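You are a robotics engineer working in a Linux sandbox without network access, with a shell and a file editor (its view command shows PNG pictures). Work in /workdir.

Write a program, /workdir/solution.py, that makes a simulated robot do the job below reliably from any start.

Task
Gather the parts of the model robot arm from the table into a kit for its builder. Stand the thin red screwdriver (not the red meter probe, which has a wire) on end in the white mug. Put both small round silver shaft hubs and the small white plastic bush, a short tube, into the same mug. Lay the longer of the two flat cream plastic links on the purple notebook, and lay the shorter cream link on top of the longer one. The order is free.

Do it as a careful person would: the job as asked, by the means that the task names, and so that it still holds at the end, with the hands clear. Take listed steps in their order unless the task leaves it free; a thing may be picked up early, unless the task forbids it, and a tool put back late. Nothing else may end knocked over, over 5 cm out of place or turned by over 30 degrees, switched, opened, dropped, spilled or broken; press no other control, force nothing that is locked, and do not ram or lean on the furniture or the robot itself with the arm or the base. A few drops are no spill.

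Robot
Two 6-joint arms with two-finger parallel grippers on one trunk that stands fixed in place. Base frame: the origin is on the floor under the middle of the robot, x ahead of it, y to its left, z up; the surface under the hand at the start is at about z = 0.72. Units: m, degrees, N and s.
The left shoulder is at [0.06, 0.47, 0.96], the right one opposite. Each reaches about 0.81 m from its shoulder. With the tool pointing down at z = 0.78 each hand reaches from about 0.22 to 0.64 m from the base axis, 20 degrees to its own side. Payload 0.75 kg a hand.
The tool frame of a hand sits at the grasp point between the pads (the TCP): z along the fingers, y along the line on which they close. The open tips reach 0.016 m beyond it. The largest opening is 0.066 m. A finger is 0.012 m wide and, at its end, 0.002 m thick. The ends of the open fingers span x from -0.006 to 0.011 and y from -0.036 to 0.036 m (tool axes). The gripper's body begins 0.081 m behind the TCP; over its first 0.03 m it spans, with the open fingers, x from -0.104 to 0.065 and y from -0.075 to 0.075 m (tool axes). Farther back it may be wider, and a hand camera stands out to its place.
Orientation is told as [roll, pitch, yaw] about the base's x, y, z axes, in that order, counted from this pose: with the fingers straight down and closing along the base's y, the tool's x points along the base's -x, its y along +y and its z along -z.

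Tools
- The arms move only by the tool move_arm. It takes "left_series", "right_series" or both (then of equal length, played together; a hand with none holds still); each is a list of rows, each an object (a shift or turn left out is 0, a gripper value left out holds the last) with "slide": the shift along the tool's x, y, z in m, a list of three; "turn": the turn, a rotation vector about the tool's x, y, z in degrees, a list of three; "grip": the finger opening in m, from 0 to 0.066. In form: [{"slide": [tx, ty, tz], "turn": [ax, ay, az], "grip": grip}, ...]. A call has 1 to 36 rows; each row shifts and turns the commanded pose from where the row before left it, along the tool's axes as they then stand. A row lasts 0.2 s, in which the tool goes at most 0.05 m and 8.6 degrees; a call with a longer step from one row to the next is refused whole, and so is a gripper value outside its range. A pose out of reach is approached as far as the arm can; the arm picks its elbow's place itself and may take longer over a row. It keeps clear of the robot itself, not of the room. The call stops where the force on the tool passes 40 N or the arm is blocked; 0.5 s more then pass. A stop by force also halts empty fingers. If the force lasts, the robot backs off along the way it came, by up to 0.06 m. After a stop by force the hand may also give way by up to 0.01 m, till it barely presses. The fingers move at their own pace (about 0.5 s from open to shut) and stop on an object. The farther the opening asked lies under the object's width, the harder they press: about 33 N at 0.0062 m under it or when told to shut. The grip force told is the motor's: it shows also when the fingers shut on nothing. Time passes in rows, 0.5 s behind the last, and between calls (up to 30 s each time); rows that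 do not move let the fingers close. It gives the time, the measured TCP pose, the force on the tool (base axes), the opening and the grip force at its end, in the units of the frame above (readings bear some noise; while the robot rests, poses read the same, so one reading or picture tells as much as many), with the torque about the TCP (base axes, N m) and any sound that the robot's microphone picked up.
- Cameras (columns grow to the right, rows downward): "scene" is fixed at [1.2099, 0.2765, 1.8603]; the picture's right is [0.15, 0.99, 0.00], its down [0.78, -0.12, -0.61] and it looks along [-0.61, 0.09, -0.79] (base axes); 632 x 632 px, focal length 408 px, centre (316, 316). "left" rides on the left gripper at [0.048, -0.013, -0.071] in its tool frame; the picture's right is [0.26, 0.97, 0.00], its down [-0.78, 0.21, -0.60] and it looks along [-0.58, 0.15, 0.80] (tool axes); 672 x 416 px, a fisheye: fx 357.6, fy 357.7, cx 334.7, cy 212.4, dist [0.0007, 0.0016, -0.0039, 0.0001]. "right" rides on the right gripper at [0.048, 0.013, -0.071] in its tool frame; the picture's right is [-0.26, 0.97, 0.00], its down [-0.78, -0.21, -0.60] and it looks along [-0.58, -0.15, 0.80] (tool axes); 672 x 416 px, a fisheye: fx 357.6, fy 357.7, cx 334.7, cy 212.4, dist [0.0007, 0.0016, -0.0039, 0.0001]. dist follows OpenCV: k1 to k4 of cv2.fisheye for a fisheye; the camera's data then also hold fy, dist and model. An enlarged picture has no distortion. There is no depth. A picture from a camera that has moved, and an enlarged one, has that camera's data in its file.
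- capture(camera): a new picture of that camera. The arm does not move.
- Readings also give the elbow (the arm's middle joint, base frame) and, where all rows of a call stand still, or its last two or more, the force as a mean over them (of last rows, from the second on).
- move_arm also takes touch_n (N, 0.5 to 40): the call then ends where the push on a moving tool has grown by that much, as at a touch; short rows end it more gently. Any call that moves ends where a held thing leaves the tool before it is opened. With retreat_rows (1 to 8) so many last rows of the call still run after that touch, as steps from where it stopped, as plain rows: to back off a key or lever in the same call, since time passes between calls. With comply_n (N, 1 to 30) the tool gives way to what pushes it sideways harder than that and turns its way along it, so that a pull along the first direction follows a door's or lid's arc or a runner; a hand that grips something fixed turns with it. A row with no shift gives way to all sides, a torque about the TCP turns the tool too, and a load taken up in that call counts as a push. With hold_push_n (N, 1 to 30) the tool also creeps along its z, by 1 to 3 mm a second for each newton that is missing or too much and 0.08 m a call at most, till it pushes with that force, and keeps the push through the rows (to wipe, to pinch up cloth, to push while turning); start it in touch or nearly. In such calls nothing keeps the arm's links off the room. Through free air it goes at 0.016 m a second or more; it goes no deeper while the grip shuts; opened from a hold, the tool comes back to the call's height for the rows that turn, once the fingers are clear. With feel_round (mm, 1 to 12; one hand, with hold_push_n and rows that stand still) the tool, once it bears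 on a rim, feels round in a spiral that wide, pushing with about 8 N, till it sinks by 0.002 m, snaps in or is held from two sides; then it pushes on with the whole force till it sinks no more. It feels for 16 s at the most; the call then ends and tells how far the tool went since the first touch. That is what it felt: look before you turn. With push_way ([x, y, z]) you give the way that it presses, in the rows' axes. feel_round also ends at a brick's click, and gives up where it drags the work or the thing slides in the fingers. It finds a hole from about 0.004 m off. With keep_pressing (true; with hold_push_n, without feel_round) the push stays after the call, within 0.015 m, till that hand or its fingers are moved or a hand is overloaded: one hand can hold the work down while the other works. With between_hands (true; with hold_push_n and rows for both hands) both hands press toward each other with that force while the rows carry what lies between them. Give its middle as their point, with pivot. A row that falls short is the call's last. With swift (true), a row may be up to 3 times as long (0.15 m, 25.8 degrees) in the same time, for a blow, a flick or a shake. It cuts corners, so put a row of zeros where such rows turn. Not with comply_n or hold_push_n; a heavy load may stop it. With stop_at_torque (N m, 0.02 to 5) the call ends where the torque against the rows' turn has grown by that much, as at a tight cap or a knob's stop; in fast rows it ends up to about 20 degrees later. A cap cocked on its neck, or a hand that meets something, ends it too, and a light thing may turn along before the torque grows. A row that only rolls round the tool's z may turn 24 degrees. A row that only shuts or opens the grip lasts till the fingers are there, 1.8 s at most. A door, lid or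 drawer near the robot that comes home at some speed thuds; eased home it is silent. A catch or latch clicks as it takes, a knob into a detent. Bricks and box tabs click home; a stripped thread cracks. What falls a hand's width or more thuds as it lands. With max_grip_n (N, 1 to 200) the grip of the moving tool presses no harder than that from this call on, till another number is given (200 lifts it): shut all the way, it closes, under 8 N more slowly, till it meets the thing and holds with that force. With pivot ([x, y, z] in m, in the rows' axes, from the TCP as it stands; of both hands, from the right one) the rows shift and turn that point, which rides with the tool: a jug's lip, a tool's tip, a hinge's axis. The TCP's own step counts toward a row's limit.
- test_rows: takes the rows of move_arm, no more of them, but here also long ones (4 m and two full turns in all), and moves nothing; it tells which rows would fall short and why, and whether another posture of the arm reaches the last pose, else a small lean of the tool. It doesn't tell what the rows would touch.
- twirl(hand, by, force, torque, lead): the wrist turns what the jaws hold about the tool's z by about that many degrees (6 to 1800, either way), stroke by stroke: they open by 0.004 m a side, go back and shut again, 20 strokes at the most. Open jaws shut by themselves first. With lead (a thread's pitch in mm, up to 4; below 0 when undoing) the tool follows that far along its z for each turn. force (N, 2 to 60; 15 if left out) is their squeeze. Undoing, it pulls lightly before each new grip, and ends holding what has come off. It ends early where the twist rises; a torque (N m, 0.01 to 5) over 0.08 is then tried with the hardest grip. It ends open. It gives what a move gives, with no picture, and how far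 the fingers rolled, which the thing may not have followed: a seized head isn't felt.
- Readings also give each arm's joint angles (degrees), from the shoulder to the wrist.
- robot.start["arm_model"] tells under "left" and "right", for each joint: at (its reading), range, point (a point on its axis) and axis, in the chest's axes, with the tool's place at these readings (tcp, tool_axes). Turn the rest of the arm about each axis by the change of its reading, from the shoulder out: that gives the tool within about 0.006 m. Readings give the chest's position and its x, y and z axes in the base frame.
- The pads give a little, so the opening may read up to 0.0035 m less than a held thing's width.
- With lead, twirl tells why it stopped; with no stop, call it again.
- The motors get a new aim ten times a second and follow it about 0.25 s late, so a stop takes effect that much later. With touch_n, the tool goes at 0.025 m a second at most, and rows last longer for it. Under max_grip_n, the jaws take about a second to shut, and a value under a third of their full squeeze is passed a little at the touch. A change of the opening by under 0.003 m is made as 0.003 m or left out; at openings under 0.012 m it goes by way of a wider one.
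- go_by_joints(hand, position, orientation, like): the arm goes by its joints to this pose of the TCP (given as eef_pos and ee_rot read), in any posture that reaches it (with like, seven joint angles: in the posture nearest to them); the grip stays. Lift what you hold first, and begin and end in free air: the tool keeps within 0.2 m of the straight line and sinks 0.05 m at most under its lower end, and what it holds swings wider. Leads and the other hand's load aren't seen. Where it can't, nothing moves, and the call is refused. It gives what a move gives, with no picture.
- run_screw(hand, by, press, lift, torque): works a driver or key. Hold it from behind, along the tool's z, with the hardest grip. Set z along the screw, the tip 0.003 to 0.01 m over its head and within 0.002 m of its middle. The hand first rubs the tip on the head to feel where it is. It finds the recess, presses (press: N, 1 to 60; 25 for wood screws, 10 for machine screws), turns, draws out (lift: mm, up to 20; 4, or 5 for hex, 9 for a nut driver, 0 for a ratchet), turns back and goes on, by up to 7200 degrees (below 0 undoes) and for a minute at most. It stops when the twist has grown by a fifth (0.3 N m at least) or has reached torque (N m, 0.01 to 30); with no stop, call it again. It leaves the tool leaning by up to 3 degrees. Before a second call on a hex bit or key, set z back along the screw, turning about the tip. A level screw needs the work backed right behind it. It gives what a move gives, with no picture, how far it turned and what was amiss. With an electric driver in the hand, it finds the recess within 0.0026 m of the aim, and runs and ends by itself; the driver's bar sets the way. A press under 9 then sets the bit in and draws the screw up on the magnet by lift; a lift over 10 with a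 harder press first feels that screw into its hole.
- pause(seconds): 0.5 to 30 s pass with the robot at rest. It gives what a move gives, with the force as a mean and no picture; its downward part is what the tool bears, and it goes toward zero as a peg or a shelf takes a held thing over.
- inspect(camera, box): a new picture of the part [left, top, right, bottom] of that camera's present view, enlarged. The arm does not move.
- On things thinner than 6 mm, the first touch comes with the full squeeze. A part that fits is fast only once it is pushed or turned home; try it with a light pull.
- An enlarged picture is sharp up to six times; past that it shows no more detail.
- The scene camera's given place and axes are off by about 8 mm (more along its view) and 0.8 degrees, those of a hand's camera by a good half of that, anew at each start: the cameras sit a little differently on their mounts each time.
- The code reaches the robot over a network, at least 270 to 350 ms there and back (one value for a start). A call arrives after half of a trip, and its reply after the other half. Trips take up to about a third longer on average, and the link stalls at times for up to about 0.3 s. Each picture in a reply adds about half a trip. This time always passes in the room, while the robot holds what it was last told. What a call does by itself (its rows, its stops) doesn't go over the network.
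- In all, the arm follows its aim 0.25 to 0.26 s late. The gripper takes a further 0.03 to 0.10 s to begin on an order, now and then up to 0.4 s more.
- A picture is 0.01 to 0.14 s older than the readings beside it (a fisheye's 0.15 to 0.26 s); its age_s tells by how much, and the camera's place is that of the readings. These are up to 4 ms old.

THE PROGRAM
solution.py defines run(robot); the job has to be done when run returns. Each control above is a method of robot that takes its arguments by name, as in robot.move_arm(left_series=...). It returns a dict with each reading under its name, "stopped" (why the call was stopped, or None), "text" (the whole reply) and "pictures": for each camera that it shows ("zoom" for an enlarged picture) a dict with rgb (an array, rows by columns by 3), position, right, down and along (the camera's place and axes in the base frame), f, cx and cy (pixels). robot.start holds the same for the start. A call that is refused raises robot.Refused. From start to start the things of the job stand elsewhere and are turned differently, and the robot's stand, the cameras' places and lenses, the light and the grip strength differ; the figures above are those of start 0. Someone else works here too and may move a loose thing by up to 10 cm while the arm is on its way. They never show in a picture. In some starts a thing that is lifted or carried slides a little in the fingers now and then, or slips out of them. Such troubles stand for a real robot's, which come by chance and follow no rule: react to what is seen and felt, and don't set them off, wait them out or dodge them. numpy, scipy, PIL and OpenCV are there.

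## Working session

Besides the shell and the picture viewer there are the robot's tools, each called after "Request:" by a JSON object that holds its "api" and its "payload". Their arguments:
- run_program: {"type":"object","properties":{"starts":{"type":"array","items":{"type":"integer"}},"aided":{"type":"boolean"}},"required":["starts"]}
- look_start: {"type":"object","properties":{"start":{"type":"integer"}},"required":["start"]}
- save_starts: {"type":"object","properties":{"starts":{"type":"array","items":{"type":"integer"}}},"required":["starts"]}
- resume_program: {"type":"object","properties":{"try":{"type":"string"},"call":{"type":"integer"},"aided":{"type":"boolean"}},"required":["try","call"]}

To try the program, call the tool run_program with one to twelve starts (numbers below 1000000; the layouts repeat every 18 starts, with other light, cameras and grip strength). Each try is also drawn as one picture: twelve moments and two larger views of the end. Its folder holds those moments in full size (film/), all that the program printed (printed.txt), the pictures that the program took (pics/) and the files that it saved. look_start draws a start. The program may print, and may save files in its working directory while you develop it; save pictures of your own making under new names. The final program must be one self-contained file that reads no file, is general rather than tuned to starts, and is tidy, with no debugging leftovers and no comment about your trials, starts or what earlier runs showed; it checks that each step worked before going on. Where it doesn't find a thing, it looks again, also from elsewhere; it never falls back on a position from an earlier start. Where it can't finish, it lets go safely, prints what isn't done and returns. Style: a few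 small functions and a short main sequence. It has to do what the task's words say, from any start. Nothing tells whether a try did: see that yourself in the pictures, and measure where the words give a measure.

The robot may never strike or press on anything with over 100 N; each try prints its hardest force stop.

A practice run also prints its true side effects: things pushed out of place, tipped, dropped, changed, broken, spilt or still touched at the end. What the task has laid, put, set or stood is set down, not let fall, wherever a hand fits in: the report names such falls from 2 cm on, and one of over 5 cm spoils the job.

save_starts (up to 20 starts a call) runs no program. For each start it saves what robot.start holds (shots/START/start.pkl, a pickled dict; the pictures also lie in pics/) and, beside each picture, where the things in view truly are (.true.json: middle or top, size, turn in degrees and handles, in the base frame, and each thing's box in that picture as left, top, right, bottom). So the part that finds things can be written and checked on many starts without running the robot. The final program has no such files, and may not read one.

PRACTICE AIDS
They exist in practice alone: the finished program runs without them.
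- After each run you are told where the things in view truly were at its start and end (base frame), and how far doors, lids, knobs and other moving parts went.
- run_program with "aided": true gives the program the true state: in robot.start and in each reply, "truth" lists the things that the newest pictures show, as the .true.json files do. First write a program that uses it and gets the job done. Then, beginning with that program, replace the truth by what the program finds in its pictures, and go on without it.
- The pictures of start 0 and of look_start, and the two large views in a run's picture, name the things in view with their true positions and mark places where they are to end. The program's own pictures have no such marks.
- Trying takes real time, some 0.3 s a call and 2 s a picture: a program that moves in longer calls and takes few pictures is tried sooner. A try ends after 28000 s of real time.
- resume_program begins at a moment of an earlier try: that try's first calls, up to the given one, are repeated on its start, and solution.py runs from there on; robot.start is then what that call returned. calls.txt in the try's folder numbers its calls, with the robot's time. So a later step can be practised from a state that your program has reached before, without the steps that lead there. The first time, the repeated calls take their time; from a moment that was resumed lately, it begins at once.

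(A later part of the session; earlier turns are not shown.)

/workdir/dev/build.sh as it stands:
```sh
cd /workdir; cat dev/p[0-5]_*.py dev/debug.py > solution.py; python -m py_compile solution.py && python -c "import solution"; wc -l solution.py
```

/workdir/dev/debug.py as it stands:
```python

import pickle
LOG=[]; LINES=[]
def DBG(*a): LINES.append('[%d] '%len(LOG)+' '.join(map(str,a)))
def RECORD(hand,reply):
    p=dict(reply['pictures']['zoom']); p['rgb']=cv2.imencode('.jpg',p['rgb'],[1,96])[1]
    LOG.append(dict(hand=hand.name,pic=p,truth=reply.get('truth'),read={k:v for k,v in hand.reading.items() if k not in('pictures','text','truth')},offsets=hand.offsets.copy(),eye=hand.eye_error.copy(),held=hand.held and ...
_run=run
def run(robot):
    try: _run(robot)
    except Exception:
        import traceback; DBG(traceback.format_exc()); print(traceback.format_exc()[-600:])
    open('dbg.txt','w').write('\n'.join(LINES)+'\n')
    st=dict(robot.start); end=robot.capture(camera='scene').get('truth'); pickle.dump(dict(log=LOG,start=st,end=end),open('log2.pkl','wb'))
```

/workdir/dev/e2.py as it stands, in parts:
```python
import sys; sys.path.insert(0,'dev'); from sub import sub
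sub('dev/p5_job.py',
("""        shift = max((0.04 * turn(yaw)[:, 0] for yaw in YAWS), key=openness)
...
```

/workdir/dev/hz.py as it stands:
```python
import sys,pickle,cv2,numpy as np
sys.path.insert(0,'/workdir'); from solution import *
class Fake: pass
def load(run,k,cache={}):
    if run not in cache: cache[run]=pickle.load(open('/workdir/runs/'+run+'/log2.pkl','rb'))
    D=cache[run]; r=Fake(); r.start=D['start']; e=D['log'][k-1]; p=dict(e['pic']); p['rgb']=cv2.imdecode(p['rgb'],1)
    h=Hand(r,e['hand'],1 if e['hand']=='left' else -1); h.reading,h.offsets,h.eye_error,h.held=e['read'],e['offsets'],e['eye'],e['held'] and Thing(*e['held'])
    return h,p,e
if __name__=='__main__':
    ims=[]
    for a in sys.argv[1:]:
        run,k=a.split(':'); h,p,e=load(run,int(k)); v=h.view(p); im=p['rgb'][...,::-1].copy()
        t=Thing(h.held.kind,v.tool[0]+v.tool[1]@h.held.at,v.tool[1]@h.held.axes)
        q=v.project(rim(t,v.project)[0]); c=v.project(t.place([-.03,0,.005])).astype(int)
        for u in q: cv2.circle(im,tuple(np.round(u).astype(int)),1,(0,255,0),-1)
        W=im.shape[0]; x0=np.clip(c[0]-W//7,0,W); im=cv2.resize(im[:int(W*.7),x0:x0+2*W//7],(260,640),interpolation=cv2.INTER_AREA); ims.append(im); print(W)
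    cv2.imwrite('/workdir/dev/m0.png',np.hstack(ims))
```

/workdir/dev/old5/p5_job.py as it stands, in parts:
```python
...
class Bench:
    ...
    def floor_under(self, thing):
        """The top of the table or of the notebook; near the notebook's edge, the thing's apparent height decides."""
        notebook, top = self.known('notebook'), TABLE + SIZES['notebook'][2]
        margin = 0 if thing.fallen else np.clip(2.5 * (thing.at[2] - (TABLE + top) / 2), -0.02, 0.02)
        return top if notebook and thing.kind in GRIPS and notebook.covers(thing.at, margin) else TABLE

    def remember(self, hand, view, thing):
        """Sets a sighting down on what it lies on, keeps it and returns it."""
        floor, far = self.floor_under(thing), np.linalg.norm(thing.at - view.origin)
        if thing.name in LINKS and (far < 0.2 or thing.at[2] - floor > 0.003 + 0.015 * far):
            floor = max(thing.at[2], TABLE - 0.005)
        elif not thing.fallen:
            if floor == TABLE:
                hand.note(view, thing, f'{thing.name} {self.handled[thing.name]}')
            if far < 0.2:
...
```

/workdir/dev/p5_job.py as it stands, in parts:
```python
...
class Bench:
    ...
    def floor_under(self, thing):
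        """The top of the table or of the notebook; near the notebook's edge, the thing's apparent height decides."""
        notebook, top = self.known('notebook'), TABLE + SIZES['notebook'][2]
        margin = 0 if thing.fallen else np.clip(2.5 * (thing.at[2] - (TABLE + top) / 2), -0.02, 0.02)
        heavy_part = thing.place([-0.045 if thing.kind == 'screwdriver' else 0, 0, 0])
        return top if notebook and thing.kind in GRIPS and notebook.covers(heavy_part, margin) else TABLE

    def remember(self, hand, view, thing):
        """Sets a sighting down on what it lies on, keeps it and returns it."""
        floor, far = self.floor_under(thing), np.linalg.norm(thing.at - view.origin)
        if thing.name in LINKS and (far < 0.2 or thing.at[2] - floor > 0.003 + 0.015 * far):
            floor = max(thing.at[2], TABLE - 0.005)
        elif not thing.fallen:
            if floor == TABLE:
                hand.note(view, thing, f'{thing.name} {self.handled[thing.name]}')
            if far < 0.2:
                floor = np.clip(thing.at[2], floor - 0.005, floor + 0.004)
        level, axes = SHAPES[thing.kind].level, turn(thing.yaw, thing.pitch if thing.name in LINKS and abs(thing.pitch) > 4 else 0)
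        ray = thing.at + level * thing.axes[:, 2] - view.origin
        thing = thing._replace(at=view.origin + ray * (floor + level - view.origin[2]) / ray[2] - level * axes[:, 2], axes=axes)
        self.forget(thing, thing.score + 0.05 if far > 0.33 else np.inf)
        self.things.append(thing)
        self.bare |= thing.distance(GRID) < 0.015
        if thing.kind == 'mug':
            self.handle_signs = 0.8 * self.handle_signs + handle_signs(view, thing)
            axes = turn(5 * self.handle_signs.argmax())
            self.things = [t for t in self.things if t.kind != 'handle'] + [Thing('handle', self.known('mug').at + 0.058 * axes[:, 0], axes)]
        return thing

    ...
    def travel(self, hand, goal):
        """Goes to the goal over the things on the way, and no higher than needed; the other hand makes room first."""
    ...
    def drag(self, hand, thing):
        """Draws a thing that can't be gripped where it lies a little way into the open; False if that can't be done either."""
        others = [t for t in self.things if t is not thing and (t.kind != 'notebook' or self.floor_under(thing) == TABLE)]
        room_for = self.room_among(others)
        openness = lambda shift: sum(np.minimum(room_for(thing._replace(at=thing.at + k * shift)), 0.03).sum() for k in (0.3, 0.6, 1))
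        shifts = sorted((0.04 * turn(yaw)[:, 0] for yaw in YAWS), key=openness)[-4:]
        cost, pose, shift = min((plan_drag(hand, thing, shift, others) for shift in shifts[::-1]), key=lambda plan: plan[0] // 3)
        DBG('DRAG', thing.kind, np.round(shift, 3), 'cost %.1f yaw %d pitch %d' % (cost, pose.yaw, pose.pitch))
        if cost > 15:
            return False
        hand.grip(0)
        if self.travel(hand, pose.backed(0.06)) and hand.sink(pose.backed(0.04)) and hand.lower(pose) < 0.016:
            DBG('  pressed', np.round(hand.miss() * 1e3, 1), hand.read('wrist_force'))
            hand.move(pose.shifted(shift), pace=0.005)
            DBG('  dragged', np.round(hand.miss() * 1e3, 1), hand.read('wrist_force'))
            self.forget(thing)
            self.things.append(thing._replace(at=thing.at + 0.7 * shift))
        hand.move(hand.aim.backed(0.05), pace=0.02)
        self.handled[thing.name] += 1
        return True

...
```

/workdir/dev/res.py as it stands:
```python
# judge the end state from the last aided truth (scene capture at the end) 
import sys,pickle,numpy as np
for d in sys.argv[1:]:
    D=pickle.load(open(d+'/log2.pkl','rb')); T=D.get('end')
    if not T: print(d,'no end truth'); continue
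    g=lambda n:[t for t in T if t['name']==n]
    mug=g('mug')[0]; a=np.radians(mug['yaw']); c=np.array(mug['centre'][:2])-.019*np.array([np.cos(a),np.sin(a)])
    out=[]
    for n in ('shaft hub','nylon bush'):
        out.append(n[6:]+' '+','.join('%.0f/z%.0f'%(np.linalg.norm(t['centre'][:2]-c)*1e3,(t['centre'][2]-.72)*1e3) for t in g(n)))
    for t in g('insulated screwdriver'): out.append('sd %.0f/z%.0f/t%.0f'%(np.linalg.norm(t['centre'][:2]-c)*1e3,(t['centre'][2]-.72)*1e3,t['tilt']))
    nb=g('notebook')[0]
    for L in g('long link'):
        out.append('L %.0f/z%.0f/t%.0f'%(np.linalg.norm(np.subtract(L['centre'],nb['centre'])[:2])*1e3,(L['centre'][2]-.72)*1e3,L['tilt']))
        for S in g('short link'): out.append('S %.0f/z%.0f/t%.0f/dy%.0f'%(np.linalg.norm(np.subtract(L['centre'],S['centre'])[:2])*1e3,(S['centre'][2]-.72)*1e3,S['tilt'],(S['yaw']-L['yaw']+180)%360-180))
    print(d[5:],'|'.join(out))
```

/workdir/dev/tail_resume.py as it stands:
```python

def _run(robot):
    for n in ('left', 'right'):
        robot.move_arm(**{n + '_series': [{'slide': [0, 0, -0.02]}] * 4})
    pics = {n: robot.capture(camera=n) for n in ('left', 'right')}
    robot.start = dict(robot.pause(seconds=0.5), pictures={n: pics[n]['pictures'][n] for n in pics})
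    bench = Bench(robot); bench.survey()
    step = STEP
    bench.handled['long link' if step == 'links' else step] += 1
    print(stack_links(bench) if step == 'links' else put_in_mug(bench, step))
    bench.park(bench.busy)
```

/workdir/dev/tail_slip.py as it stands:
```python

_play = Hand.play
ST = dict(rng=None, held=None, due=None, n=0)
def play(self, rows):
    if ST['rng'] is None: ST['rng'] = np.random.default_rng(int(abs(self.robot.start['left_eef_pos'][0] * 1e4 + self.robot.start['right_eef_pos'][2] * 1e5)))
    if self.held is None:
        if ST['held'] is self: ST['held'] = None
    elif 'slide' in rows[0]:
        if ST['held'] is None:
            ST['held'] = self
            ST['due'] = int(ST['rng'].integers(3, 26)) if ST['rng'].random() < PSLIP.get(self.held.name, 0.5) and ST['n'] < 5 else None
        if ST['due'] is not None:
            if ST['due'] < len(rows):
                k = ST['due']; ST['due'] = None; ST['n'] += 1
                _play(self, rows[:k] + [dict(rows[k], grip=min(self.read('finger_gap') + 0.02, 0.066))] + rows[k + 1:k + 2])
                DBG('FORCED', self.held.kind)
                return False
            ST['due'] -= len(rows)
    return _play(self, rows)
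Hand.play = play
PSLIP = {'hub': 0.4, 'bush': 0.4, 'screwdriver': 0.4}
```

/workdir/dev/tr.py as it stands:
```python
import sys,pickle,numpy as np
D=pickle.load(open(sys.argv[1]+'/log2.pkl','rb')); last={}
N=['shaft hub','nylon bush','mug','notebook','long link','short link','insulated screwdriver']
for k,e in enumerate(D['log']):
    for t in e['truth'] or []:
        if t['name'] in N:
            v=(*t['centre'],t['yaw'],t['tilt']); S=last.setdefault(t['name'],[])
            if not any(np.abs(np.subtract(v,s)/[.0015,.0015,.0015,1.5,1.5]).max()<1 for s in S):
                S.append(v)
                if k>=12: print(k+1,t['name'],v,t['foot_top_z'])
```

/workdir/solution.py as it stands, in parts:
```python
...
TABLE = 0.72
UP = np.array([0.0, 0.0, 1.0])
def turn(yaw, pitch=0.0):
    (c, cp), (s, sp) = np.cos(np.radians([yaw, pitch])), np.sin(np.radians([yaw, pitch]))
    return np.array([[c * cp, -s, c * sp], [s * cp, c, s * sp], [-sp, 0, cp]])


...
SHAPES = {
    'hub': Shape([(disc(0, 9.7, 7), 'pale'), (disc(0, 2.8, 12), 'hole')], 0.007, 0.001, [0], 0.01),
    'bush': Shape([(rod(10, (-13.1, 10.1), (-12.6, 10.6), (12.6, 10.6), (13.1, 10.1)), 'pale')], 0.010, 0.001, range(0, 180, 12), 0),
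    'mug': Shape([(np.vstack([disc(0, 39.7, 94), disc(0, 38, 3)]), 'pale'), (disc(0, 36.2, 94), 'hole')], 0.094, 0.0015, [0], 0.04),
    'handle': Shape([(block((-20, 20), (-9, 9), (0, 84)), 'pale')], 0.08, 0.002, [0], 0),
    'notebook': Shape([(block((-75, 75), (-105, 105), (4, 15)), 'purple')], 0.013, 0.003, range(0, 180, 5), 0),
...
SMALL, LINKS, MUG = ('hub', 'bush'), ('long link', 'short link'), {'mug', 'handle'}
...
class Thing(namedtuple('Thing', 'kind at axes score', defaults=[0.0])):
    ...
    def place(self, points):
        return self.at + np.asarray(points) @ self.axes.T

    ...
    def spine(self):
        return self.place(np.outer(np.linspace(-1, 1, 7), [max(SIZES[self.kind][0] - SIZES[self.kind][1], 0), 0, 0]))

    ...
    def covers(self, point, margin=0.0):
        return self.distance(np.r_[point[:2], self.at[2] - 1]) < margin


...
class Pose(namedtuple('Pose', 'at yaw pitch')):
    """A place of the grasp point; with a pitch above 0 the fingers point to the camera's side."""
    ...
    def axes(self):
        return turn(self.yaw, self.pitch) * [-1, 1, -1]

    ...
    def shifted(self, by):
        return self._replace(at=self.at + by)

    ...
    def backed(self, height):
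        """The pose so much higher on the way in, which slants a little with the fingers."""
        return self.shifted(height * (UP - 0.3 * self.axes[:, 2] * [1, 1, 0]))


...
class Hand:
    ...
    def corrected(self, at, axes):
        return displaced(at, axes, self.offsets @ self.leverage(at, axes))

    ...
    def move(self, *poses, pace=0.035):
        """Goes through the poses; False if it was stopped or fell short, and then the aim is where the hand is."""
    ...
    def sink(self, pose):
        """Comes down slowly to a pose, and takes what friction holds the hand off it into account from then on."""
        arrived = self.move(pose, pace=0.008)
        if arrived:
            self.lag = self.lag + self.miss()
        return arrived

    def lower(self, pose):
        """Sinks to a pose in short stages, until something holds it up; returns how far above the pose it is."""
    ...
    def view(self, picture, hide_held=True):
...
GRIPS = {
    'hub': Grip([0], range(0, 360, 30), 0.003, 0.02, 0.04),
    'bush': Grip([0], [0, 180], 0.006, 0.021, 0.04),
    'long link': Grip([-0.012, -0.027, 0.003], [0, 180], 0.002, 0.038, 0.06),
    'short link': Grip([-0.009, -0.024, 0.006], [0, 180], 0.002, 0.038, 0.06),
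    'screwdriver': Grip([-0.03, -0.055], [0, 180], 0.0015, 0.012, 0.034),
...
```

```bash
cd /workdir; r=$(ls -d runs/022*); grep -v "stage\|confirm" $r/dbg.txt | tail -n +6 | cut -c1-150; python dev/tr.py $r; python dev/res.py $r
```

```text
[12] plan screwdriver [ 0.409 -0.068  0.72 ] 20 [6.1, inf, inf, inf] right None
[14] plan screwdriver [ 0.45  -0.082  0.72 ] 20 [3.3, inf] right None
[16] plan screwdriver [ 0.448 -0.078  0.72 ] 21 [3.3] right None
[17] pick screwdriver yaw -158 pitch 40 miss [ 0.8 -1.  -0.6] [-8.2, -8.9, 9.3]
[17] STOP right stopped in row 3 (right hand): the held thing left the tool; the comma [  4.9   0.4 -31.1 -14.    6.6   3.3] [56.7, 37.8, 0.0, 109.8, 
[17] SLIPPED screwdriver [ 0.397 -0.1    0.748]
[17] plan screwdriver [ 0.397 -0.1    0.72 ] 0 [5.5, inf] right None
[19] plan screwdriver [ 0.454 -0.073  0.72 ] 22 [3.9, inf] right None
[21] plan screwdriver [ 0.454 -0.072  0.72 ] 23 [4.0] right None
[22] pick screwdriver yaw -157 pitch 40 miss [-0.9  0.   0. ] [-6.4, -9.9, 9.8]
[22] MISSED 2.0930079062786433e-05 0.0
[22] plan screwdriver [ 0.454 -0.071  0.724] 23 [5.7, inf] right None
[24] plan screwdriver [ 0.455 -0.072  0.72 ] 24 [7.0, inf] right None
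[25] pick screwdriver yaw -155 pitch 40 miss [-0.3 -0.6 -0.9] [-7.1, -9.0, 8.9]
[25] MISSED -0.0009252220594122562 0.0
[25] plan screwdriver [ 0.454 -0.073  0.724] 25 [9.4, inf, inf, inf] right None
[27] plan screwdriver [ 0.455 -0.073  0.72 ] 25 [9.5, inf] right None
[27] DRAG screwdriver [-0.039 -0.01  -0.   ] cost 0.0 yaw 15 pitch 0
[27]   pressed [-0.   0.2  0.7  0.2 -0.2 -3.2] [1.8, 3.3, 5.2]
[27]   dragged [  0.9  -6.7 -15.5 -23.9  14.7 -10.9] [17.7, 16.2, -6.8]
[27] plan screwdriver [ 0.428 -0.08   0.72 ] 25 [7.0, inf, inf, inf] right None
[29] plan screwdriver [ 0.448 -0.071  0.72 ] 21 [5.3] right None
[30] pick screwdriver yaw -158 pitch 40 miss [-0.  -1.5 -0.2] [-6.4, -9.6, 8.7]
[30] MISSED -0.00020089603143114143 0.0
[30] plan screwdriver [ 0.446 -0.071  0.721] 22 [6.3, inf, inf, inf] right None
[32] plan screwdriver [ 0.447 -0.067  0.72 ] 20 [4.9] right None
[33] pick screwdriver yaw -160 pitch 30 miss [-0.4  0.  -0.3] [-8.4, -10.7, 8.9]
[33] MISSED -0.0002650630415237387 0.0
[33] plan screwdriver [ 0.446 -0.067  0.721] 20 [6.1, inf, inf, inf] right None
[35] plan screwdriver [ 0.449 -0.07   0.72 ] 24 [7.9, inf] right None
[36] pick screwdriver yaw -155 pitch 40 miss [ 0.4 -0.2 -0.9] [-7.8, -10.1, 8.8]
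[36] STOP right stopped in row 1 (right hand): the held thing left the tool; the comma [ 10.2   4.7 -37.7   3.7  -6.7  -4.3] [56.7, 39.0, 0.0, 110.5, 
[36] SLIPPED screwdriver [ 0.394 -0.095  0.739]
[36] plan screwdriver [ 0.394 -0.095  0.72 ] 0 [5.5, inf] right None
[38] plan screwdriver [ 0.451 -0.07   0.72 ] 24 [8.2, inf, inf, inf] right None
[40] plan screwdriver [ 0.451 -0.069  0.72 ] 25 [8.7, inf] right None
[41] pick screwdriver yaw -155 pitch 40 miss [-0.  -0.2  0.5] [-7.9, -9.6, 8.0]
[41] MISSED 0.000505121608119663 0.0
[41] plan screwdriver [ 0.45  -0.069  0.721] 25 [9.7, inf, inf, inf] right None
[43] plan screwdriver [ 0.452 -0.069  0.72 ] 26 [12.7, inf] right None
[44] pick screwdriver yaw 26 pitch -40 miss [ 0.   1.3 -0.6] [-7.5, -9.6, 8.7]
[44] MISSED -0.0005663032974906335 0.0
[44] plan screwdriver [ 0.451 -0.069  0.723] 26 [11.6, inf, inf, inf] right None
[46] plan screwdriver [ 0.452 -0.068  0.72 ] 26 [11.9, inf] right None
[46] DRAG screwdriver [-0.035 -0.02  -0.   ] cost 0.0 yaw 60 pitch 0
[46]   pressed [ -2.5  -2.8  -1.1 -11.2  11.2  -5. ] [-10.6, -13.1, 7.6]
[46]   dragged [  0.8  -6.3 -16.3 -25.2  16.5  -8.2] [17.5, 16.8, -5.6]
[46] plan screwdriver [ 0.428 -0.082  0.72 ] 26 [9.7, inf, inf, inf] right None
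[48] plan screwdriver [ 0.448 -0.067  0.72 ] 26 [10.5, inf, inf, inf] right None
[50] plan screwdriver [ 0.447 -0.068  0.72 ] 26 [10.4, inf] right None
[51] pick screwdriver yaw -153 pitch 40 miss [-0.5  0.7 -0.2] [-7.2, -9.6, 10.1]
[51] MISSED -0.00015783854316209212 0.0
18 insulated screwdriver (0.441, -0.066, 0.734, -63.0, 31) [0.717, 0.751]
26 insulated screwdriver (0.443, -0.067, 0.734, -61.0, 31) [0.717, 0.751]
28 insulated screwdriver (0.434, -0.065, 0.733, 21.0, 90) [0.719, 0.747]
31 insulated screwdriver (0.434, -0.061, 0.733, -67.0, 31) [0.717, 0.75]
34 insulated screwdriver (0.436, -0.064, 0.733, 24.0, 90) [0.719, 0.747]
37 insulated screwdriver (0.439, -0.063, 0.734, 25.0, 90) [0.719, 0.748]
45 insulated screwdriver (0.439, -0.061, 0.734, 26.0, 90) [0.719, 0.748]
45 short link (0.532, -0.005, 0.76, -71.0, 1) [0.751, 0.77]
47 insulated screwdriver (0.434, -0.061, 0.733, 112.0, 149) [0.717, 0.75]
022_start79 hub 26/z15,4/z13|bush 20/z20|sd 149/z13/t149|L 4/z24/t1|S 39/z41/t1/dy-13
```

```bash
cd /workdir; python - <<'E'
import sys; sys.path.insert(0,'dev')
from hz import *
for k in (13,16,17,21,22,25,30,44):
    h,p,e=load('022_start79',k); at=np.array([.4,-.09,.74]); ax=Pose(at,-157,40).axes
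    print(k,np.round(np.degrees(h.offsets),1),np.round((h.corrected(at,ax)[0]-at)*1e3,1))
E
cat > dev/e3.py <<'E'
import sys; sys.path.insert(0,'dev'); from sub import sub
sub('dev/p5_job.py',
("""        heavy_part = thing.place([-0.045 if thing.kind == 'screwdriver' else 0, 0, 0])
        return top if notebook and thing.kind in GRIPS and notebook.covers(heavy_part, margin) else TABLE
""",'''        return top if notebook and thing.kind in GRIPS and notebook.covers(thing.at, margin) else TABLE

    def resting(self, screwdriver):
        """The height and the pitch at which the screwdriver rests, as it may lie across the notebook's edge."""
        along, slopes = np.linspace(-0.07, 0.07, 29), np.arange(-12, 13) / 40
        floors = [self.floor_under(screwdriver._replace(at=screwdriver.at + x * turn(screwdriver.yaw)[:, 0])) for x in along]
        heights = (floors - 0.004 * (along > 0.002) - np.outer(slopes, along)).max(1)
        lowest = (heights - 0.02 * slopes).argmin()
        return heights[lowest], -np.degrees(slopes[lowest])
'''),
("""        floor, far = self.floor_under(thing), np.linalg.norm(thing.at - view.origin)
""","""        far, level = np.linalg.norm(thing.at - view.origin), SHAPES[thing.kind].level
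        floor, pitch = self.floor_under(thing), thing.pitch if thing.name in LINKS and abs(thing.pitch) > 4 else 0
        if thing.kind == 'screwdriver':
            floor, pitch = self.resting(thing)
"""),
("""        level, axes = SHAPES[thing.kind].level, turn(thing.yaw, thing.pitch if thing.name in LINKS and abs(thing.pitch) > 4 else 0)
        ray = thing.at + level * thing.axes[:, 2] - view.origin
""","""        axes, ray = turn(thing.yaw, pitch), thing.at + level * thing.axes[:, 2] - view.origin
"""),
("(t.kind != 'notebook' or self.floor_under(thing) == TABLE)]","not all(t.covers(point) for point in thing.spine())]"),
("""        if self.travel(hand, pose.backed(0.06)) and hand.sink(pose.backed(0.04)) and hand.lower(pose) < 0.016:
""","""        if self.travel(hand, pose.backed(0.06)) and hand.sink(pose.backed(0.04)) and (above := hand.lower(pose)) < 0.016:
            if above < 0.002:
                pose = pose.shifted(-0.006 * UP)
                hand.move(pose, pace=0.005)
"""))
E
python dev/e3.py; sh dev/build.sh; cat dev/tail_resume.py >> solution.py; echo "STEP='screwdriver'" >> solution.py
```

```text
13 [-0.7  0.3  0.1  2.  -0.1 -2.8] [ 2.6 -7.  -4.2]
16 [-0.7  0.5  0.1  1.9 -1.2 -3.2] [-0.5 -5.6 -7.5]
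17 [-0.7  0.6  0.   1.9 -1.3 -3.2] [-0.6 -5.7 -8.3]
21 [-0.7  0.7  0.2  1.6 -2.4 -2.7] [ -4.8  -4.6 -11.7]
22 [-0.7  0.7  0.2  1.7 -2.4 -2.8] [ -4.8  -4.6 -11.6]
25 [-0.7  0.7  0.2  1.7 -2.6 -2.9] [ -5.1  -4.7 -12.2]
30 [-0.7  0.8  0.2  1.8 -2.6 -3. ] [ -5.2  -4.6 -12.7]
44 [-0.7  0.9  0.1  1.7 -2.6 -3.1] [ -4.7  -4.5 -13. ]
1190 solution.py
```

Request:
{"api": "resume_program", "payload": {"try": "016_start79", "call": 197, "aided": true}}

```text
start 79: the program ran to its end; ended at 642 s after 66 calls; force stops 0; side effects: none; picture: runs/023_start79/film.png
truly, at the start (base frame, m): insulated screwdriver middle [0.375, 0.438, 0.726], turned -6.0 degrees; mug middle [0.399, -0.211, 0.767], turned -177.0 degrees; motor stand middle [0.847, 0.954, 0.799], turned -98.0 degrees; shaft hub middle [0.399, 0.038, 0.726], turned -134.0 degrees; shaft hub middle [0.413, -0.055, 0.726], turned 177.0 degrees; nylon bush middle [0.406, -0.103, 0.73], turned 81.0 degrees; long link middle [0.399, 0.254, 0.728], turned 124.0 degrees; notebook middle [0.557, -0.035, 0.729], turned 108.0 degrees; short link middle [0.508, 0.112, 0.728], turned 4.0 degrees; circuit board middle [0.62, 0.21, 0.726], turned -85.0 degrees
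truly, at the end (base frame, m): insulated screwdriver middle [0.396, -0.198, 0.797], turned -104.0 degrees; mug middle [0.399, -0.211, 0.767], turned -177.0 degrees; motor stand middle [0.847, 0.954, 0.799], turned -98.0 degrees; shaft hub middle [0.392, -0.204, 0.736], turned -65.0 degrees; shaft hub middle [0.42, -0.214, 0.733], turned -152.0 degrees; nylon bush middle [0.419, -0.19, 0.74], turned 10.0 degrees; long link middle [0.555, -0.037, 0.744], turned -58.0 degrees; notebook middle [0.556, -0.034, 0.729], turned 109.0 degrees; short link middle [0.533, -0.004, 0.76], turned -73.0 degrees
truly, parts that move: spray button slides from 0 (shut) to 6 (open) mm: -0 at the start, -0 to -0 on the way, -0 at the end
True
```

```bash
cd /workdir; r=$(ls -d runs/023*); grep -v "stage\|confirm" $r/dbg.txt | tail -n +6 | cut -c1-130 | head -30; python dev/res.py $r
```

```text
[12] plan screwdriver [ 0.411 -0.067  0.726] 20 [5.8, inf] right None
[14] plan screwdriver [ 0.45  -0.077  0.73 ] 21 [3.2, inf] right None
[16] plan screwdriver [ 0.45  -0.075  0.729] 22 [3.2] right None
[17] pick screwdriver yaw -158 pitch 51 miss [-0.2 -1.  -0.1] [-7.6, -10.6, 10.7]
[18] held screwdriver e0.90 [ 3.1  0.1 -2.6] [-0.  -0.2  0.2]
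[18] place screwdriver yaw 150 pitch -44 miss [0.6 0.8 1.1] 0.0111
[19] held screwdriver e0.87 [ 1.1 -0.1 -2.3] [-0.   0.  -0.7]
[20] red 227
023_start79 hub 27/z16,4/z13|bush 20/z20|sd 25/z77/t77|L 3/z24/t1|S 40/z40/t1/dy-15
```

```bash
cd /workdir; sh dev/build.sh; cat dev/tail_slip.py >> solution.py; df -h /workdir | tail -1; du -sh runs
```

```text
1190 solution.py
/dev/vda        252G  7.0G   75G   9% /
5.1G	runs
```

Request:
{"api": "run_program", "payload": {"starts": [96,97,98,99,100,101,102,103,104,105], "aided": true}}

```text
start 96: the program ran to its end; ended at 1158 s after 557 calls; force stops 0; side effects: none; picture: runs/024_start96/film.png
truly, at the start (base frame, m): insulated screwdriver middle [0.373, 0.299, 0.726], turned -30.0 degrees; mug middle [0.451, -0.413, 0.767], turned -128.0 degrees; motor stand middle [0.797, 0.854, 0.799], turned -98.0 degrees; shaft hub middle [0.295, -0.113, 0.726], turned 57.0 degrees; shaft hub middle [0.335, -0.168, 0.726], turned -50.0 degrees; nylon bush middle [0.342, -0.357, 0.73], turned -103.0 degrees; long link middle [0.32, 0.143, 0.728], turned 89.0 degrees; notebook middle [0.452, -0.136, 0.726], turned -173.0 degrees; short link middle [0.458, 0.119, 0.728], turned 7.0 degrees; circuit board middle [0.57, 0.11, 0.726], turned -85.0 degrees; spray button middle [0.74, -0.23, 0.844], slid to -0.0 (shut 0.0, open 0.006); wiring sheet middle [0.6, -0.38, 0.72], its own corners [[0.534, -0.27, 0.72], [0.519, -0.48, 0.721], [0.666, -0.49, 0.721], [0.681, -0.28, 0.72]], 100% lying open; cross screwdriver middle [0.68, 0.07, 0.735], turned -86.0 degrees; alcohol sprayer middle [0.74, -0.23, 0.776], turned -90.0 degrees; iron cord middle [0.681, -0.109, 0.726]; rechargeable cell middle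 [0.72, -0.277, 0.727], turned -82.0 degrees
truly, at the end (base frame, m): insulated screwdriver middle [0.445, -0.378, 0.805], turned -111.0 degrees; mug middle [0.451, -0.413, 0.767], turned -128.0 degrees; motor stand middle [0.797, 0.854, 0.799], turned -98.0 degrees; shaft hub middle [0.481, -0.387, 0.737], turned 125.0 degrees; shaft hub middle [0.463, -0.398, 0.733], turned -20.0 degrees; nylon bush middle [0.443, -0.392, 0.737], turned -112.0 degrees; long link middle [0.444, -0.138, 0.741], turned 97.0 degrees; notebook middle [0.449, -0.136, 0.726], turned -173.0 degrees; short link middle [0.448, -0.171, 0.758], turned 97.0 degrees; wiring sheet middle [0.6, -0.38, 0.72], its own corners [[0.534, -0.27, 0.72], [0.519, -0.48, 0.721], [0.666, -0.49, 0.721], [0.681, -0.28, 0.72]], 100% lying open; test probe middle [0.554, 0.64, 0.726], turned -90.0 degrees
truly, parts that move: spray button slides from 0 (shut) to 6 (open) mm: -0 at the start, -0 to -0 on the way, -0 at the end; space bar slides from 0 (shut) to 2 (open) mm: -0 at the start, -0 to -0 on the way, -0 at the end; enter key slides from 0 (shut) to 2 (open) mm: -0 at the start, -0 to -0 on the way, -0 at the end; sprung minus contact slides from 0 (shut) to 4 (open) mm: -0 at the start, -0 to -0 on the way, -0 at the end; printed wheel turns from 0 (shut) to 360 (open) degrees: 0 at the start, 0 to 0 on the way, 0 at the end; meter dial turns from 0 (shut) to 270 (open) degrees: 0 at the start, 0 to 0 on the way, 0 at the end; kitchen scale tare button slides from 0 (shut) to 2 (open) mm: -0 at the start, -0 to -0 on the way, -0 at the end; speed knob turns from 0 (shut) to 270 (open) degrees: 0 at the start, 0 to 0 on the way, 0 at the end
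The kit is complete.

start 97: the program ran to its end; ended at 484 s after 215 calls; force stops 0; side effects: long link was let fall 4 cm into its place; picture: runs/024_start97/film.png
truly, at the start (base frame, m): insulated screwdriver middle [0.375, 0.439, 0.726], turned -6.0 degrees; mug middle [0.399, -0.211, 0.767], turned -177.0 degrees; motor stand middle [0.847, 0.954, 0.799], turned -98.0 degrees; shaft hub middle [0.399, 0.038, 0.726], turned -134.0 degrees; shaft hub middle [0.413, -0.055, 0.726], turned 177.0 degrees; nylon bush middle [0.406, -0.103, 0.73], turned 81.0 degrees; long link middle [0.399, 0.254, 0.728], turned 124.0 degrees; notebook middle [0.557, -0.035, 0.729], turned 108.0 degrees; short link middle [0.508, 0.113, 0.728], turned 4.0 degrees; circuit board middle [0.62, 0.21, 0.726], turned -85.0 degrees
truly, at the end (base frame, m): insulated screwdriver middle [0.421, -0.217, 0.787], turned 32.0 degrees; mug middle [0.399, -0.211, 0.767], turned -177.0 degrees; motor stand middle [0.847, 0.954, 0.799], turned -98.0 degrees; shaft hub middle [0.392, -0.21, 0.735], turned -61.0 degrees; shaft hub middle [0.415, -0.209, 0.733], turned 176.0 degrees; nylon bush middle [0.438, -0.219, 0.74], turned -156.0 degrees; long link middle [0.543, -0.019, 0.744], turned -57.0 degrees; notebook middle [0.557, -0.035, 0.729], turned 108.0 degrees; short link middle [0.521, 0.014, 0.76], turned -72.0 degrees
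truly, parts that move: spray button slides from 0 (shut) to 6 (open) mm: -0 at the start, -0 to -0 on the way, -0 at the end
The kit is complete.

start 98: the program ran to its end; ended at 1240 s after 515 calls; force stops 0; side effects: none; picture: runs/024_start98/film.png
truly, at the start (base frame, m): insulated screwdriver middle [0.424, 0.338, 0.726], turned 131.0 degrees; mug middle [0.369, -0.415, 0.767], turned -43.0 degrees; motor stand middle [0.747, 0.854, 0.799], turned -98.0 degrees; shaft hub middle [0.318, -0.041, 0.726], turned -29.0 degrees; shaft hub middle [0.293, -0.09, 0.726], turned 179.0 degrees; nylon bush middle [0.333, -0.237, 0.73], turned 135.0 degrees; long link middle [0.386, 0.106, 0.728], turned -12.0 degrees; notebook middle [0.463, -0.113, 0.729], turned -175.0 degrees; short link middle [0.415, 0.223, 0.728], turned 172.0 degrees; circuit board middle [0.52, 0.11, 0.726], turned -85.0 degrees
truly, at the end (base frame, m): insulated screwdriver middle [0.358, -0.429, 0.805], turned -19.0 degrees; mug middle [0.369, -0.415, 0.767], turned -43.0 degrees; motor stand middle [0.747, 0.854, 0.799], turned -98.0 degrees; shaft hub middle [0.352, -0.38, 0.733], turned -23.0 degrees; shaft hub middle [0.358, -0.405, 0.733], turned 149.0 degrees; nylon bush middle [0.344, -0.42, 0.737], turned 145.0 degrees; long link middle [0.459, -0.11, 0.744], turned -55.0 degrees; notebook middle [0.462, -0.112, 0.729], turned -175.0 degrees; short link middle [0.435, -0.081, 0.76], turned -70.0 degrees; wiring sheet middle [0.55, -0.38, 0.72], its own corners [[0.483, -0.27, 0.72], [0.469, -0.48, 0.721], [0.616, -0.49, 0.721], [0.631, -0.281, 0.72]], 100% lying open; test probe middle [0.504, 0.64, 0.726], turned -90.0 degrees; red meter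 lead middle [0.59, 0.485, 0.726]
truly, parts that move: spray button slides from 0 (shut) to 6 (open) mm: -0 at the start, -0 to -0 on the way, -0 at the end; space bar slides from 0 (shut) to 2 (open) mm: -0 at the start, -0 to -0 on the way, -0 at the end; enter key slides from 0 (shut) to 2 (open) mm: -0 at the start, -0 to -0 on the way, -0 at the end; heat dial turns from 0 (shut) to 270 (open) degrees: 0 at the start, 0 to 0 on the way, 0 at the end; laptop lid turns from 0 (shut) to 130 (open) degrees: 112.1 at the start, 112.1 to 112.1 on the way, 112.1 at the end; printed wheel turns from 0 (shut) to 360 (open) degrees: 0 at the start, 0 to 0 on the way, 0 at the end; meter dial turns from 0 (shut) to 270 (open) degrees: 0 at the start, 0 to 0 on the way, 0 at the end; speed knob turns from 0 (shut) to 270 (open) degrees: 0 at the start, 0 to 0 on the way, 0 at the end
The kit is complete.

start 99: the program ran to its end; ended at 819 s after 366 calls; force stops 0; side effects: link long was dropped, not set down; picture: runs/024_start99/film.png
truly, at the start (base frame, m): insulated screwdriver middle [0.319, 0.355, 0.726], turned 111.0 degrees; mug middle [0.349, -0.382, 0.767], turned 46.0 degrees; motor stand middle [0.797, 0.904, 0.799], turned -98.0 degrees; shaft hub middle [0.302, -0.03, 0.726], turned -120.0 degrees; shaft hub middle [0.356, -0.016, 0.726], turned -75.0 degrees; nylon bush middle [0.472, -0.173, 0.73], turned -154.0 degrees; long link middle [0.34, 0.205, 0.728], turned -167.0 degrees; notebook middle [0.495, -0.062, 0.729], turned 87.0 degrees; short link middle [0.358, 0.091, 0.728], turned 153.0 degrees; spray button middle [0.74, -0.18, 0.844], slid to -0.0 (shut 0.0, open 0.006); wiring sheet middle [0.6, -0.33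, 0.72], its own corners [[0.534, -0.22, 0.72], [0.519, -0.43, 0.721], [0.666, -0.44, 0.721], [0.681, -0.23, 0.72]], 100% lying open; iron cord middle [0.681, -0.059, 0.726]
truly, at the end (base frame, m): insulated screwdriver middle [0.324, -0.414, 0.796], turned 31.0 degrees; mug middle [0.348, -0.382, 0.767], turned 46.0 degrees; motor stand middle [0.797, 0.904, 0.799], turned -98.0 degrees; shaft hub middle [0.343, -0.387, 0.733], turned -96.0 degrees; shaft hub middle [0.313, -0.402, 0.733], turned -122.0 degrees; nylon bush middle [0.334, -0.415, 0.737], turned 169.0 degrees; long link middle [0.494, -0.058, 0.744], turned 13.0 degrees; notebook middle [0.495, -0.063, 0.729], turned 87.0 degrees; short link middle [0.456, -0.065, 0.76], turned 13.0 degrees; wiring sheet middle [0.6, -0.33, 0.72], its own corners [[0.534, -0.22, 0.72], [0.519, -0.43, 0.721], [0.666, -0.44, 0.721], [0.681, -0.23, 0.72]], 100% lying open
truly, parts that move: spray button slides from 0 (shut) to 6 (open) mm: -0 at the start, -0 to -0 on the way, -0 at the end; space bar slides from 0 (shut) to 2 (open) mm: -0 at the start, -0 to -0 on the way, -0 at the end; enter key slides from 0 (shut) to 2 (open) mm: -0 at the start, -0 to -0 on the way, -0 at the end
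The kit is complete.

start 100: the program ran to its end; ended at 1157 s after 478 calls; force stops 0; side effects: link long was dropped, not set down; long link was let fall 6 cm into its place; picture: runs/024_start100/film.png
truly, at the start (base frame, m): insulated screwdriver middle [0.522, 0.42, 0.726], turned -149.0 degrees; mug middle [0.456, -0.298, 0.767], turned 3.0 degrees; motor stand middle [0.847, 0.954, 0.799], turned -98.0 degrees; shaft hub middle [0.365, -0.093, 0.726], turned -105.0 degrees; shaft hub middle [0.405, -0.067, 0.726], turned -152.0 degrees; nylon bush middle [0.374, -0.175, 0.73], turned -24.0 degrees; long link middle [0.372, 0.277, 0.728], turned -150.0 degrees; notebook middle [0.534, 0.003, 0.726], turned -7.0 degrees; short link middle [0.506, 0.232, 0.728], turned 104.0 degrees; circuit board middle [0.62, 0.21, 0.726], turned -85.0 degrees
truly, at the end (base frame, m): insulated screwdriver middle [0.442, -0.326, 0.799], turned 31.0 degrees; mug middle [0.456, -0.298, 0.767], turned 4.0 degrees; motor stand middle [0.847, 0.954, 0.799], turned -98.0 degrees; shaft hub middle [0.455, -0.307, 0.737], turned -111.0 degrees; shaft hub middle [0.438, -0.298, 0.733], turned -122.0 degrees; nylon bush middle [0.422, -0.294, 0.743], turned -38.0 degrees; long link middle [0.533, 0.012, 0.741], turned -67.0 degrees; notebook middle [0.535, 0.002, 0.726], turned -7.0 degrees; short link middle [0.514, 0.063, 0.758], turned 97.0 degrees
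truly, parts that move: spray button slides from 0 (shut) to 6 (open) mm: -0 at the start, -0 to -0 on the way, -0 at the end; enter key slides from 0 (shut) to 2 (open) mm: -0 at the start, -0 to -0 on the way, -0 at the end; space bar slides from 0 (shut) to 2 (open) mm: -0 at the start, -0 to -0 on the way, -0 at the end; printed wheel turns from 0 (shut) to 360 (open) degrees: 0 at the start, 0 to 0 on the way, 0 at the end; meter dial turns from 0 (shut) to 270 (open) degrees: 0 at the start, 0 to 0 on the way, 0 at the end; kitchen scale tare button slides from 0 (shut) to 2 (open) mm: -0 at the start, -0 to -0 on the way, -0 at the end; heat dial turns from 0 (shut) to 270 (open) degrees: 0 at the start, 0 to 0 on the way, 0 at the end; solder wire slides from 0 (shut) to 45 (open) mm: 0 at the start, 0 to 0 on the way, 0 at the end
The kit is complete.

start 101: the program ran to its end; ended at 671 s after 315 calls; force stops 0; side effects: none; picture: runs/024_start101/film.png
truly, at the start (base frame, m): insulated screwdriver middle [0.461, 0.295, 0.726], turned -29.0 degrees; mug middle [0.341, -0.405, 0.767], turned 142.0 degrees; motor stand middle [0.797, 0.854, 0.799], turned -98.0 degrees; shaft hub middle [0.327, -0.105, 0.726], turned 5.0 degrees; shaft hub middle [0.332, -0.215, 0.726], turned -140.0 degrees; nylon bush middle [0.438, -0.233, 0.73], turned 24.0 degrees; long link middle [0.335, 0.081, 0.728], turned 9.0 degrees; notebook middle [0.499, -0.11, 0.729], turned -90.0 degrees; short link middle [0.375, 0.169, 0.728], turned 158.0 degrees
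truly, at the end (base frame, m): insulated screwdriver middle [0.334, -0.401, 0.798], turned -149.0 degrees; mug middle [0.341, -0.405, 0.767], turned 142.0 degrees; motor stand middle [0.797, 0.854, 0.799], turned -98.0 degrees; shaft hub middle [0.382, -0.42, 0.737], turned 88.0 degrees; shaft hub middle [0.355, -0.417, 0.733], turned -140.0 degrees; nylon bush middle [0.36, -0.433, 0.743], turned -32.0 degrees; long link middle [0.498, -0.115, 0.744], turned 165.0 degrees; notebook middle [0.497, -0.11, 0.729], turned -90.0 degrees; short link middle [0.537, -0.127, 0.762], turned 165.0 degrees; wiring sheet middle [0.6, -0.38, 0.72], its own corners [[0.533, -0.27, 0.72], [0.519, -0.48, 0.721], [0.666, -0.49, 0.721], [0.681, -0.281, 0.72]], 100% lying open; test probe middle [0.554, 0.64, 0.726], turned -90.0 degrees
truly, parts that move: spray button slides from 0 (shut) to 6 (open) mm: -0 at the start, -0 to -0 on the way, -0 at the end; space bar slides from 0 (shut) to 2 (open) mm: -0 at the start, -0 to -0 on the way, -0 at the end; enter key slides from 0 (shut) to 2 (open) mm: -0 at the start, -0 to -0 on the way, -0 at the end; solder wire slides from 0 (shut) to 45 (open) mm: 0 at the start, 0 to 0 on the way, 0 at the end
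The kit is complete.

start 102: the program ran to its end; ended at 1253 s after 562 calls; force stops 0; side effects: long link was let fall 2 cm into its place; picture: runs/024_start102/film.png
truly, at the start (base frame, m): insulated screwdriver middle [0.387, 0.293, 0.726], turned 158.0 degrees; mug middle [0.394, -0.337, 0.767], turned 159.0 degrees; motor stand middle [0.747, 0.904, 0.799], turned -98.0 degrees; shaft hub middle [0.261, 0.013, 0.726], turned -95.0 degrees; shaft hub middle [0.301, -0.026, 0.726], turned 87.0 degrees; nylon bush middle [0.324, -0.172, 0.73], turned -170.0 degrees; long link middle [0.314, 0.165, 0.728], turned 3.0 degrees; notebook middle [0.449, -0.06, 0.729], turned -90.0 degrees; short link middle [0.421, 0.083, 0.728], turned 4.0 degrees; circuit board middle [0.52, 0.16, 0.726], turned -85.0 degrees; spray button middle [0.69, -0.18, 0.844], slid to -0.0 (shut 0.0, open 0.006); iron cord middle [0.632, -0.059, 0.726]; wiring sheet middle [0.55, -0.33, 0.72], its own corners [[0.483, -0.22, 0.72], [0.469, -0.43, 0.721], [0.616, -0.44, 0.721], [0.631, -0.231, 0.72]], 100% lying open; alcohol sprayer middle [0.69, -0.18, 0.776], turned -90.0 degrees
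truly, at the end (base frame, m): insulated screwdriver middle [0.419, -0.345, 0.787], turned -115.0 degrees; mug middle [0.394, -0.337, 0.767], turned 159.0 degrees; motor stand middle [0.747, 0.904, 0.799], turned -98.0 degrees; shaft hub middle [0.395, -0.325, 0.733], turned 133.0 degrees; shaft hub middle [0.412, -0.344, 0.733], turned 88.0 degrees; nylon bush middle [0.428, -0.341, 0.743], turned -173.0 degrees; long link middle [0.446, -0.065, 0.741], turned -44.0 degrees; notebook middle [0.449, -0.06, 0.729], turned -90.0 degrees; short link middle [0.424, -0.043, 0.76], turned -45.0 degrees; wiring sheet middle [0.55, -0.33, 0.72], its own corners [[0.483, -0.22, 0.72], [0.469, -0.43, 0.721], [0.616, -0.44, 0.721], [0.631, -0.231, 0.72]], 100% lying open; red meter lead middle [0.59, 0.535, 0.726]; test probe middle [0.504, 0.69, 0.726], turned -90.0 degrees
truly, parts that move: spray button slides from 0 (shut) to 6 (open) mm: -0 at the start, -0 to -0 on the way, -0 at the end; space bar slides from 0 (shut) to 2 (open) mm: -0 at the start, -0 to -0 on the way, -0 at the end; enter key slides from 0 (shut) to 2 (open) mm: -0 at the start, -0 to -0 on the way, -0 at the end; kitchen scale tare button slides from 0 (shut) to 2 (open) mm: -0 at the start, -0 to -0 on the way, -0 at the end; heat dial turns from 0 (shut) to 270 (open) degrees: 0 at the start, 0 to 0 on the way, 0 at the end; solder wire slides from 0 (shut) to 45 (open) mm: 0 at the start, 0 to 0 on the way, 0 at the end; laptop lid turns from 0 (shut) to 130 (open) degrees: 112.1 at the start, 112.1 to 112.1 on the way, 112.1 at the end; printed wheel turns from 0 (shut) to 360 (open) degrees: 0 at the start, 0 to 0 on the way, 0 at the end
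The kit is complete.

start 103: the program ran to its end; ended at 1116 s after 530 calls; force stops 0; side effects: link long was dropped, not set down; long link was let fall 15 cm into its place; picture: runs/024_start103/film.png
truly, at the start (base frame, m): insulated screwdriver middle [0.421, 0.388, 0.726], turned 22.0 degrees; mug middle [0.319, -0.325, 0.767], turned 122.0 degrees; motor stand middle [0.747, 0.954, 0.799], turned -98.0 degrees; shaft hub middle [0.252, 0.014, 0.726], turned -18.0 degrees; shaft hub middle [0.252, -0.127, 0.726], turned -94.0 degrees; nylon bush middle [0.328, -0.206, 0.73], turned 53.0 degrees; long link middle [0.295, 0.181, 0.728], turned -167.0 degrees; notebook middle [0.445, -0.006, 0.726], turned -9.0 degrees; short link middle [0.419, 0.202, 0.728], turned -104.0 degrees; circuit board middle [0.52, 0.21, 0.726], turned -85.0 degrees; spray button middle [0.69, -0.13, 0.844], slid to -0.0 (shut 0.0, open 0.006); wiring sheet middle [0.55, -0.28, 0.72], its own corners [[0.483, -0.17, 0.72], [0.469, -0.38, 0.721], [0.616, -0.39, 0.721], [0.631, -0.181, 0.72]], 100% lying open; iron cord middle [0.632, -0.009, 0.726]; cross screwdriver middle [0.63, 0.17, 0.735], turned -86.0 degrees; alcohol sprayer middle [0.69, -0.13, 0.776], turned -90.0 degrees; rechargeable cell middle [0.67, -0.177, 0.727], turned -82.0 degrees
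truly, at the end (base frame, m): insulated screwdriver middle [0.331, -0.367, 0.799], turned -88.0 degrees; mug middle [0.319, -0.325, 0.767], turned 122.0 degrees; motor stand middle [0.747, 0.954, 0.799], turned -98.0 degrees; shaft hub middle [0.346, -0.356, 0.737], turned 56.0 degrees; shaft hub middle [0.333, -0.34, 0.733], turned -123.0 degrees; nylon bush middle [0.315, -0.33, 0.738], turned 48.0 degrees; long link middle [0.442, 0.015, 0.741], turned -82.0 degrees; notebook middle [0.445, -0.006, 0.726], turned -9.0 degrees; short link middle [0.438, 0.055, 0.758], turned -82.0 degrees; wiring sheet middle [0.55, -0.28, 0.72], its own corners [[0.483, -0.17, 0.72], [0.469, -0.38, 0.721], [0.616, -0.39, 0.721], [0.631, -0.181, 0.72]], 100% lying open; circuit board middle [0.52, 0.21, 0.726], turned -85.0 degrees; red meter lead middle [0.59, 0.585, 0.726]
truly, parts that move: spray button slides from 0 (shut) to 6 (open) mm: -0 at the start, -0 to -0 on the way, -0 at the end; enter key slides from 0 (shut) to 2 (open) mm: -0 at the start, -0 to -0 on the way, -0 at the end; space bar slides from 0 (shut) to 2 (open) mm: -0 at the start, -0 to -0 on the way, -0 at the end; sprung minus contact slides from 0 (shut) to 4 (open) mm: -0 at the start, -0 to -0 on the way, -0 at the end; heat dial turns from 0 (shut) to 270 (open) degrees: 0 at the start, 0 to 0 on the way, 0 at the end; solder wire slides from 0 (shut) to 45 (open) mm: 0 at the start, 0 to 0 on the way, 0 at the end; printed wheel turns from 0 (shut) to 360 (open) degrees: 0 at the start, 0 to 0 on the way, 0 at the end; meter dial turns from 0 (shut) to 270 (open) degrees: 0 at the start, 0 to 0 on the way, 0 at the end
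The kit is complete.

start 104: the program ran to its end; ended at 529 s after 248 calls; force stops 0; side effects: none; picture: runs/024_start104/film.png
truly, at the start (base frame, m): insulated screwdriver middle [0.483, 0.428, 0.726], turned -40.0 degrees; mug middle [0.381, -0.209, 0.767], turned -82.0 degrees; motor stand middle [0.847, 0.954, 0.799], turned -98.0 degrees; shaft hub middle [0.415, 0.031, 0.726], turned -83.0 degrees; shaft hub middle [0.382, -0.089, 0.726], turned -24.0 degrees; nylon bush middle [0.4, -0.02, 0.73], turned 139.0 degrees; long link middle [0.412, 0.242, 0.728], turned 72.0 degrees; notebook middle [0.553, -0.051, 0.729], turned 173.0 degrees; short link middle [0.481, 0.111, 0.728], turned 7.0 degrees
truly, at the end (base frame, m): insulated screwdriver middle [0.384, -0.218, 0.799], turned -14.0 degrees; mug middle [0.381, -0.209, 0.767], turned -82.0 degrees; motor stand middle [0.847, 0.954, 0.799], turned -98.0 degrees; shaft hub middle [0.38, -0.198, 0.733], turned -82.0 degrees; shaft hub middle [0.378, -0.167, 0.733], turned 34.0 degrees; nylon bush middle [0.36, -0.181, 0.743], turned 61.0 degrees; long link middle [0.55, -0.054, 0.743], turned -52.0 degrees; notebook middle [0.551, -0.05, 0.728], turned 174.0 degrees; short link middle [0.526, -0.026, 0.76], turned -67.0 degrees
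truly, parts that move: spray button slides from 0 (shut) to 6 (open) mm: -0 at the start, -0 to -0 on the way, -0 at the end; sprung minus contact slides from 0 (shut) to 4 (open) mm: -0 at the start, -0 to -0 on the way, -0 at the end; enter key slides from 0 (shut) to 2 (open) mm: -0 at the start, -0 to -0 on the way, -0 at the end; space bar slides from 0 (shut) to 2 (open) mm: -0 at the start, -0 to -0 on the way, -0 at the end
The kit is complete.

start 105: the program ran to its end; ended at 1038 s after 476 calls; force stops 0; side effects: none; picture: runs/024_start105/film.png
truly, at the start (base frame, m): insulated screwdriver middle [0.339, 0.253, 0.726], turned 170.0 degrees; mug middle [0.44, -0.292, 0.767], turned -76.0 degrees; motor stand middle [0.847, 0.954, 0.799], turned -98.0 degrees; shaft hub middle [0.341, -0.077, 0.726], turned 9.0 degrees; shaft hub middle [0.41, -0.045, 0.726], turned 18.0 degrees; nylon bush middle [0.336, -0.164, 0.73], turned 147.0 degrees; long link middle [0.41, 0.169, 0.728], turned -90.0 degrees; notebook middle [0.543, -0.063, 0.729], turned -90.0 degrees; short link middle [0.443, 0.289, 0.728], turned 5.0 degrees; wiring sheet middle [0.65, -0.28, 0.72], its own corners [[0.583, -0.17, 0.72], [0.569, -0.38, 0.721], [0.716, -0.39, 0.721], [0.731, -0.181, 0.72]], 100% lying open
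truly, at the end (base frame, m): insulated screwdriver middle [0.432, -0.297, 0.797], turned -26.0 degrees; mug middle [0.44, -0.289, 0.767], turned -76.0 degrees; motor stand middle [0.847, 0.954, 0.799], turned -98.0 degrees; shaft hub middle [0.436, -0.254, 0.734], turned 3.0 degrees; shaft hub middle [0.434, -0.27, 0.733], turned -41.0 degrees; nylon bush middle [0.424, -0.288, 0.737], turned 138.0 degrees; long link middle [0.543, -0.063, 0.744], turned -62.0 degrees; notebook middle [0.543, -0.061, 0.729], turned -90.0 degrees; short link middle [0.525, -0.031, 0.76], turned -62.0 degrees
truly, parts that move: spray button slides from 0 (shut) to 6 (open) mm: -0 at the start, -0 to -0 on the way, -0 at the end; enter key slides from 0 (shut) to 2 (open) mm: -0 at the start, -0 to -0 on the way, -0 at the end; space bar slides from 0 (shut) to 2 (open) mm: -0 at the start, -0 to -0 on the way, -0 at the end; printed wheel turns from 0 (shut) to 360 (open) degrees: 0 at the start, 0 to 0 on the way, 0 at the end; heat dial turns from 0 (shut) to 270 (open) degrees: 0 at the start, 0 to 0 on the way, 0 at the end; meter dial turns from 0 (shut) to 270 (open) degrees: 0 at the start, 0 to 0 on the way, 0 at the end; solder wire slides from 0 (shut) to 45 (open) mm: 0 at the start, 0 to 0 on the way, 0 at the end
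The kit is complete.
```

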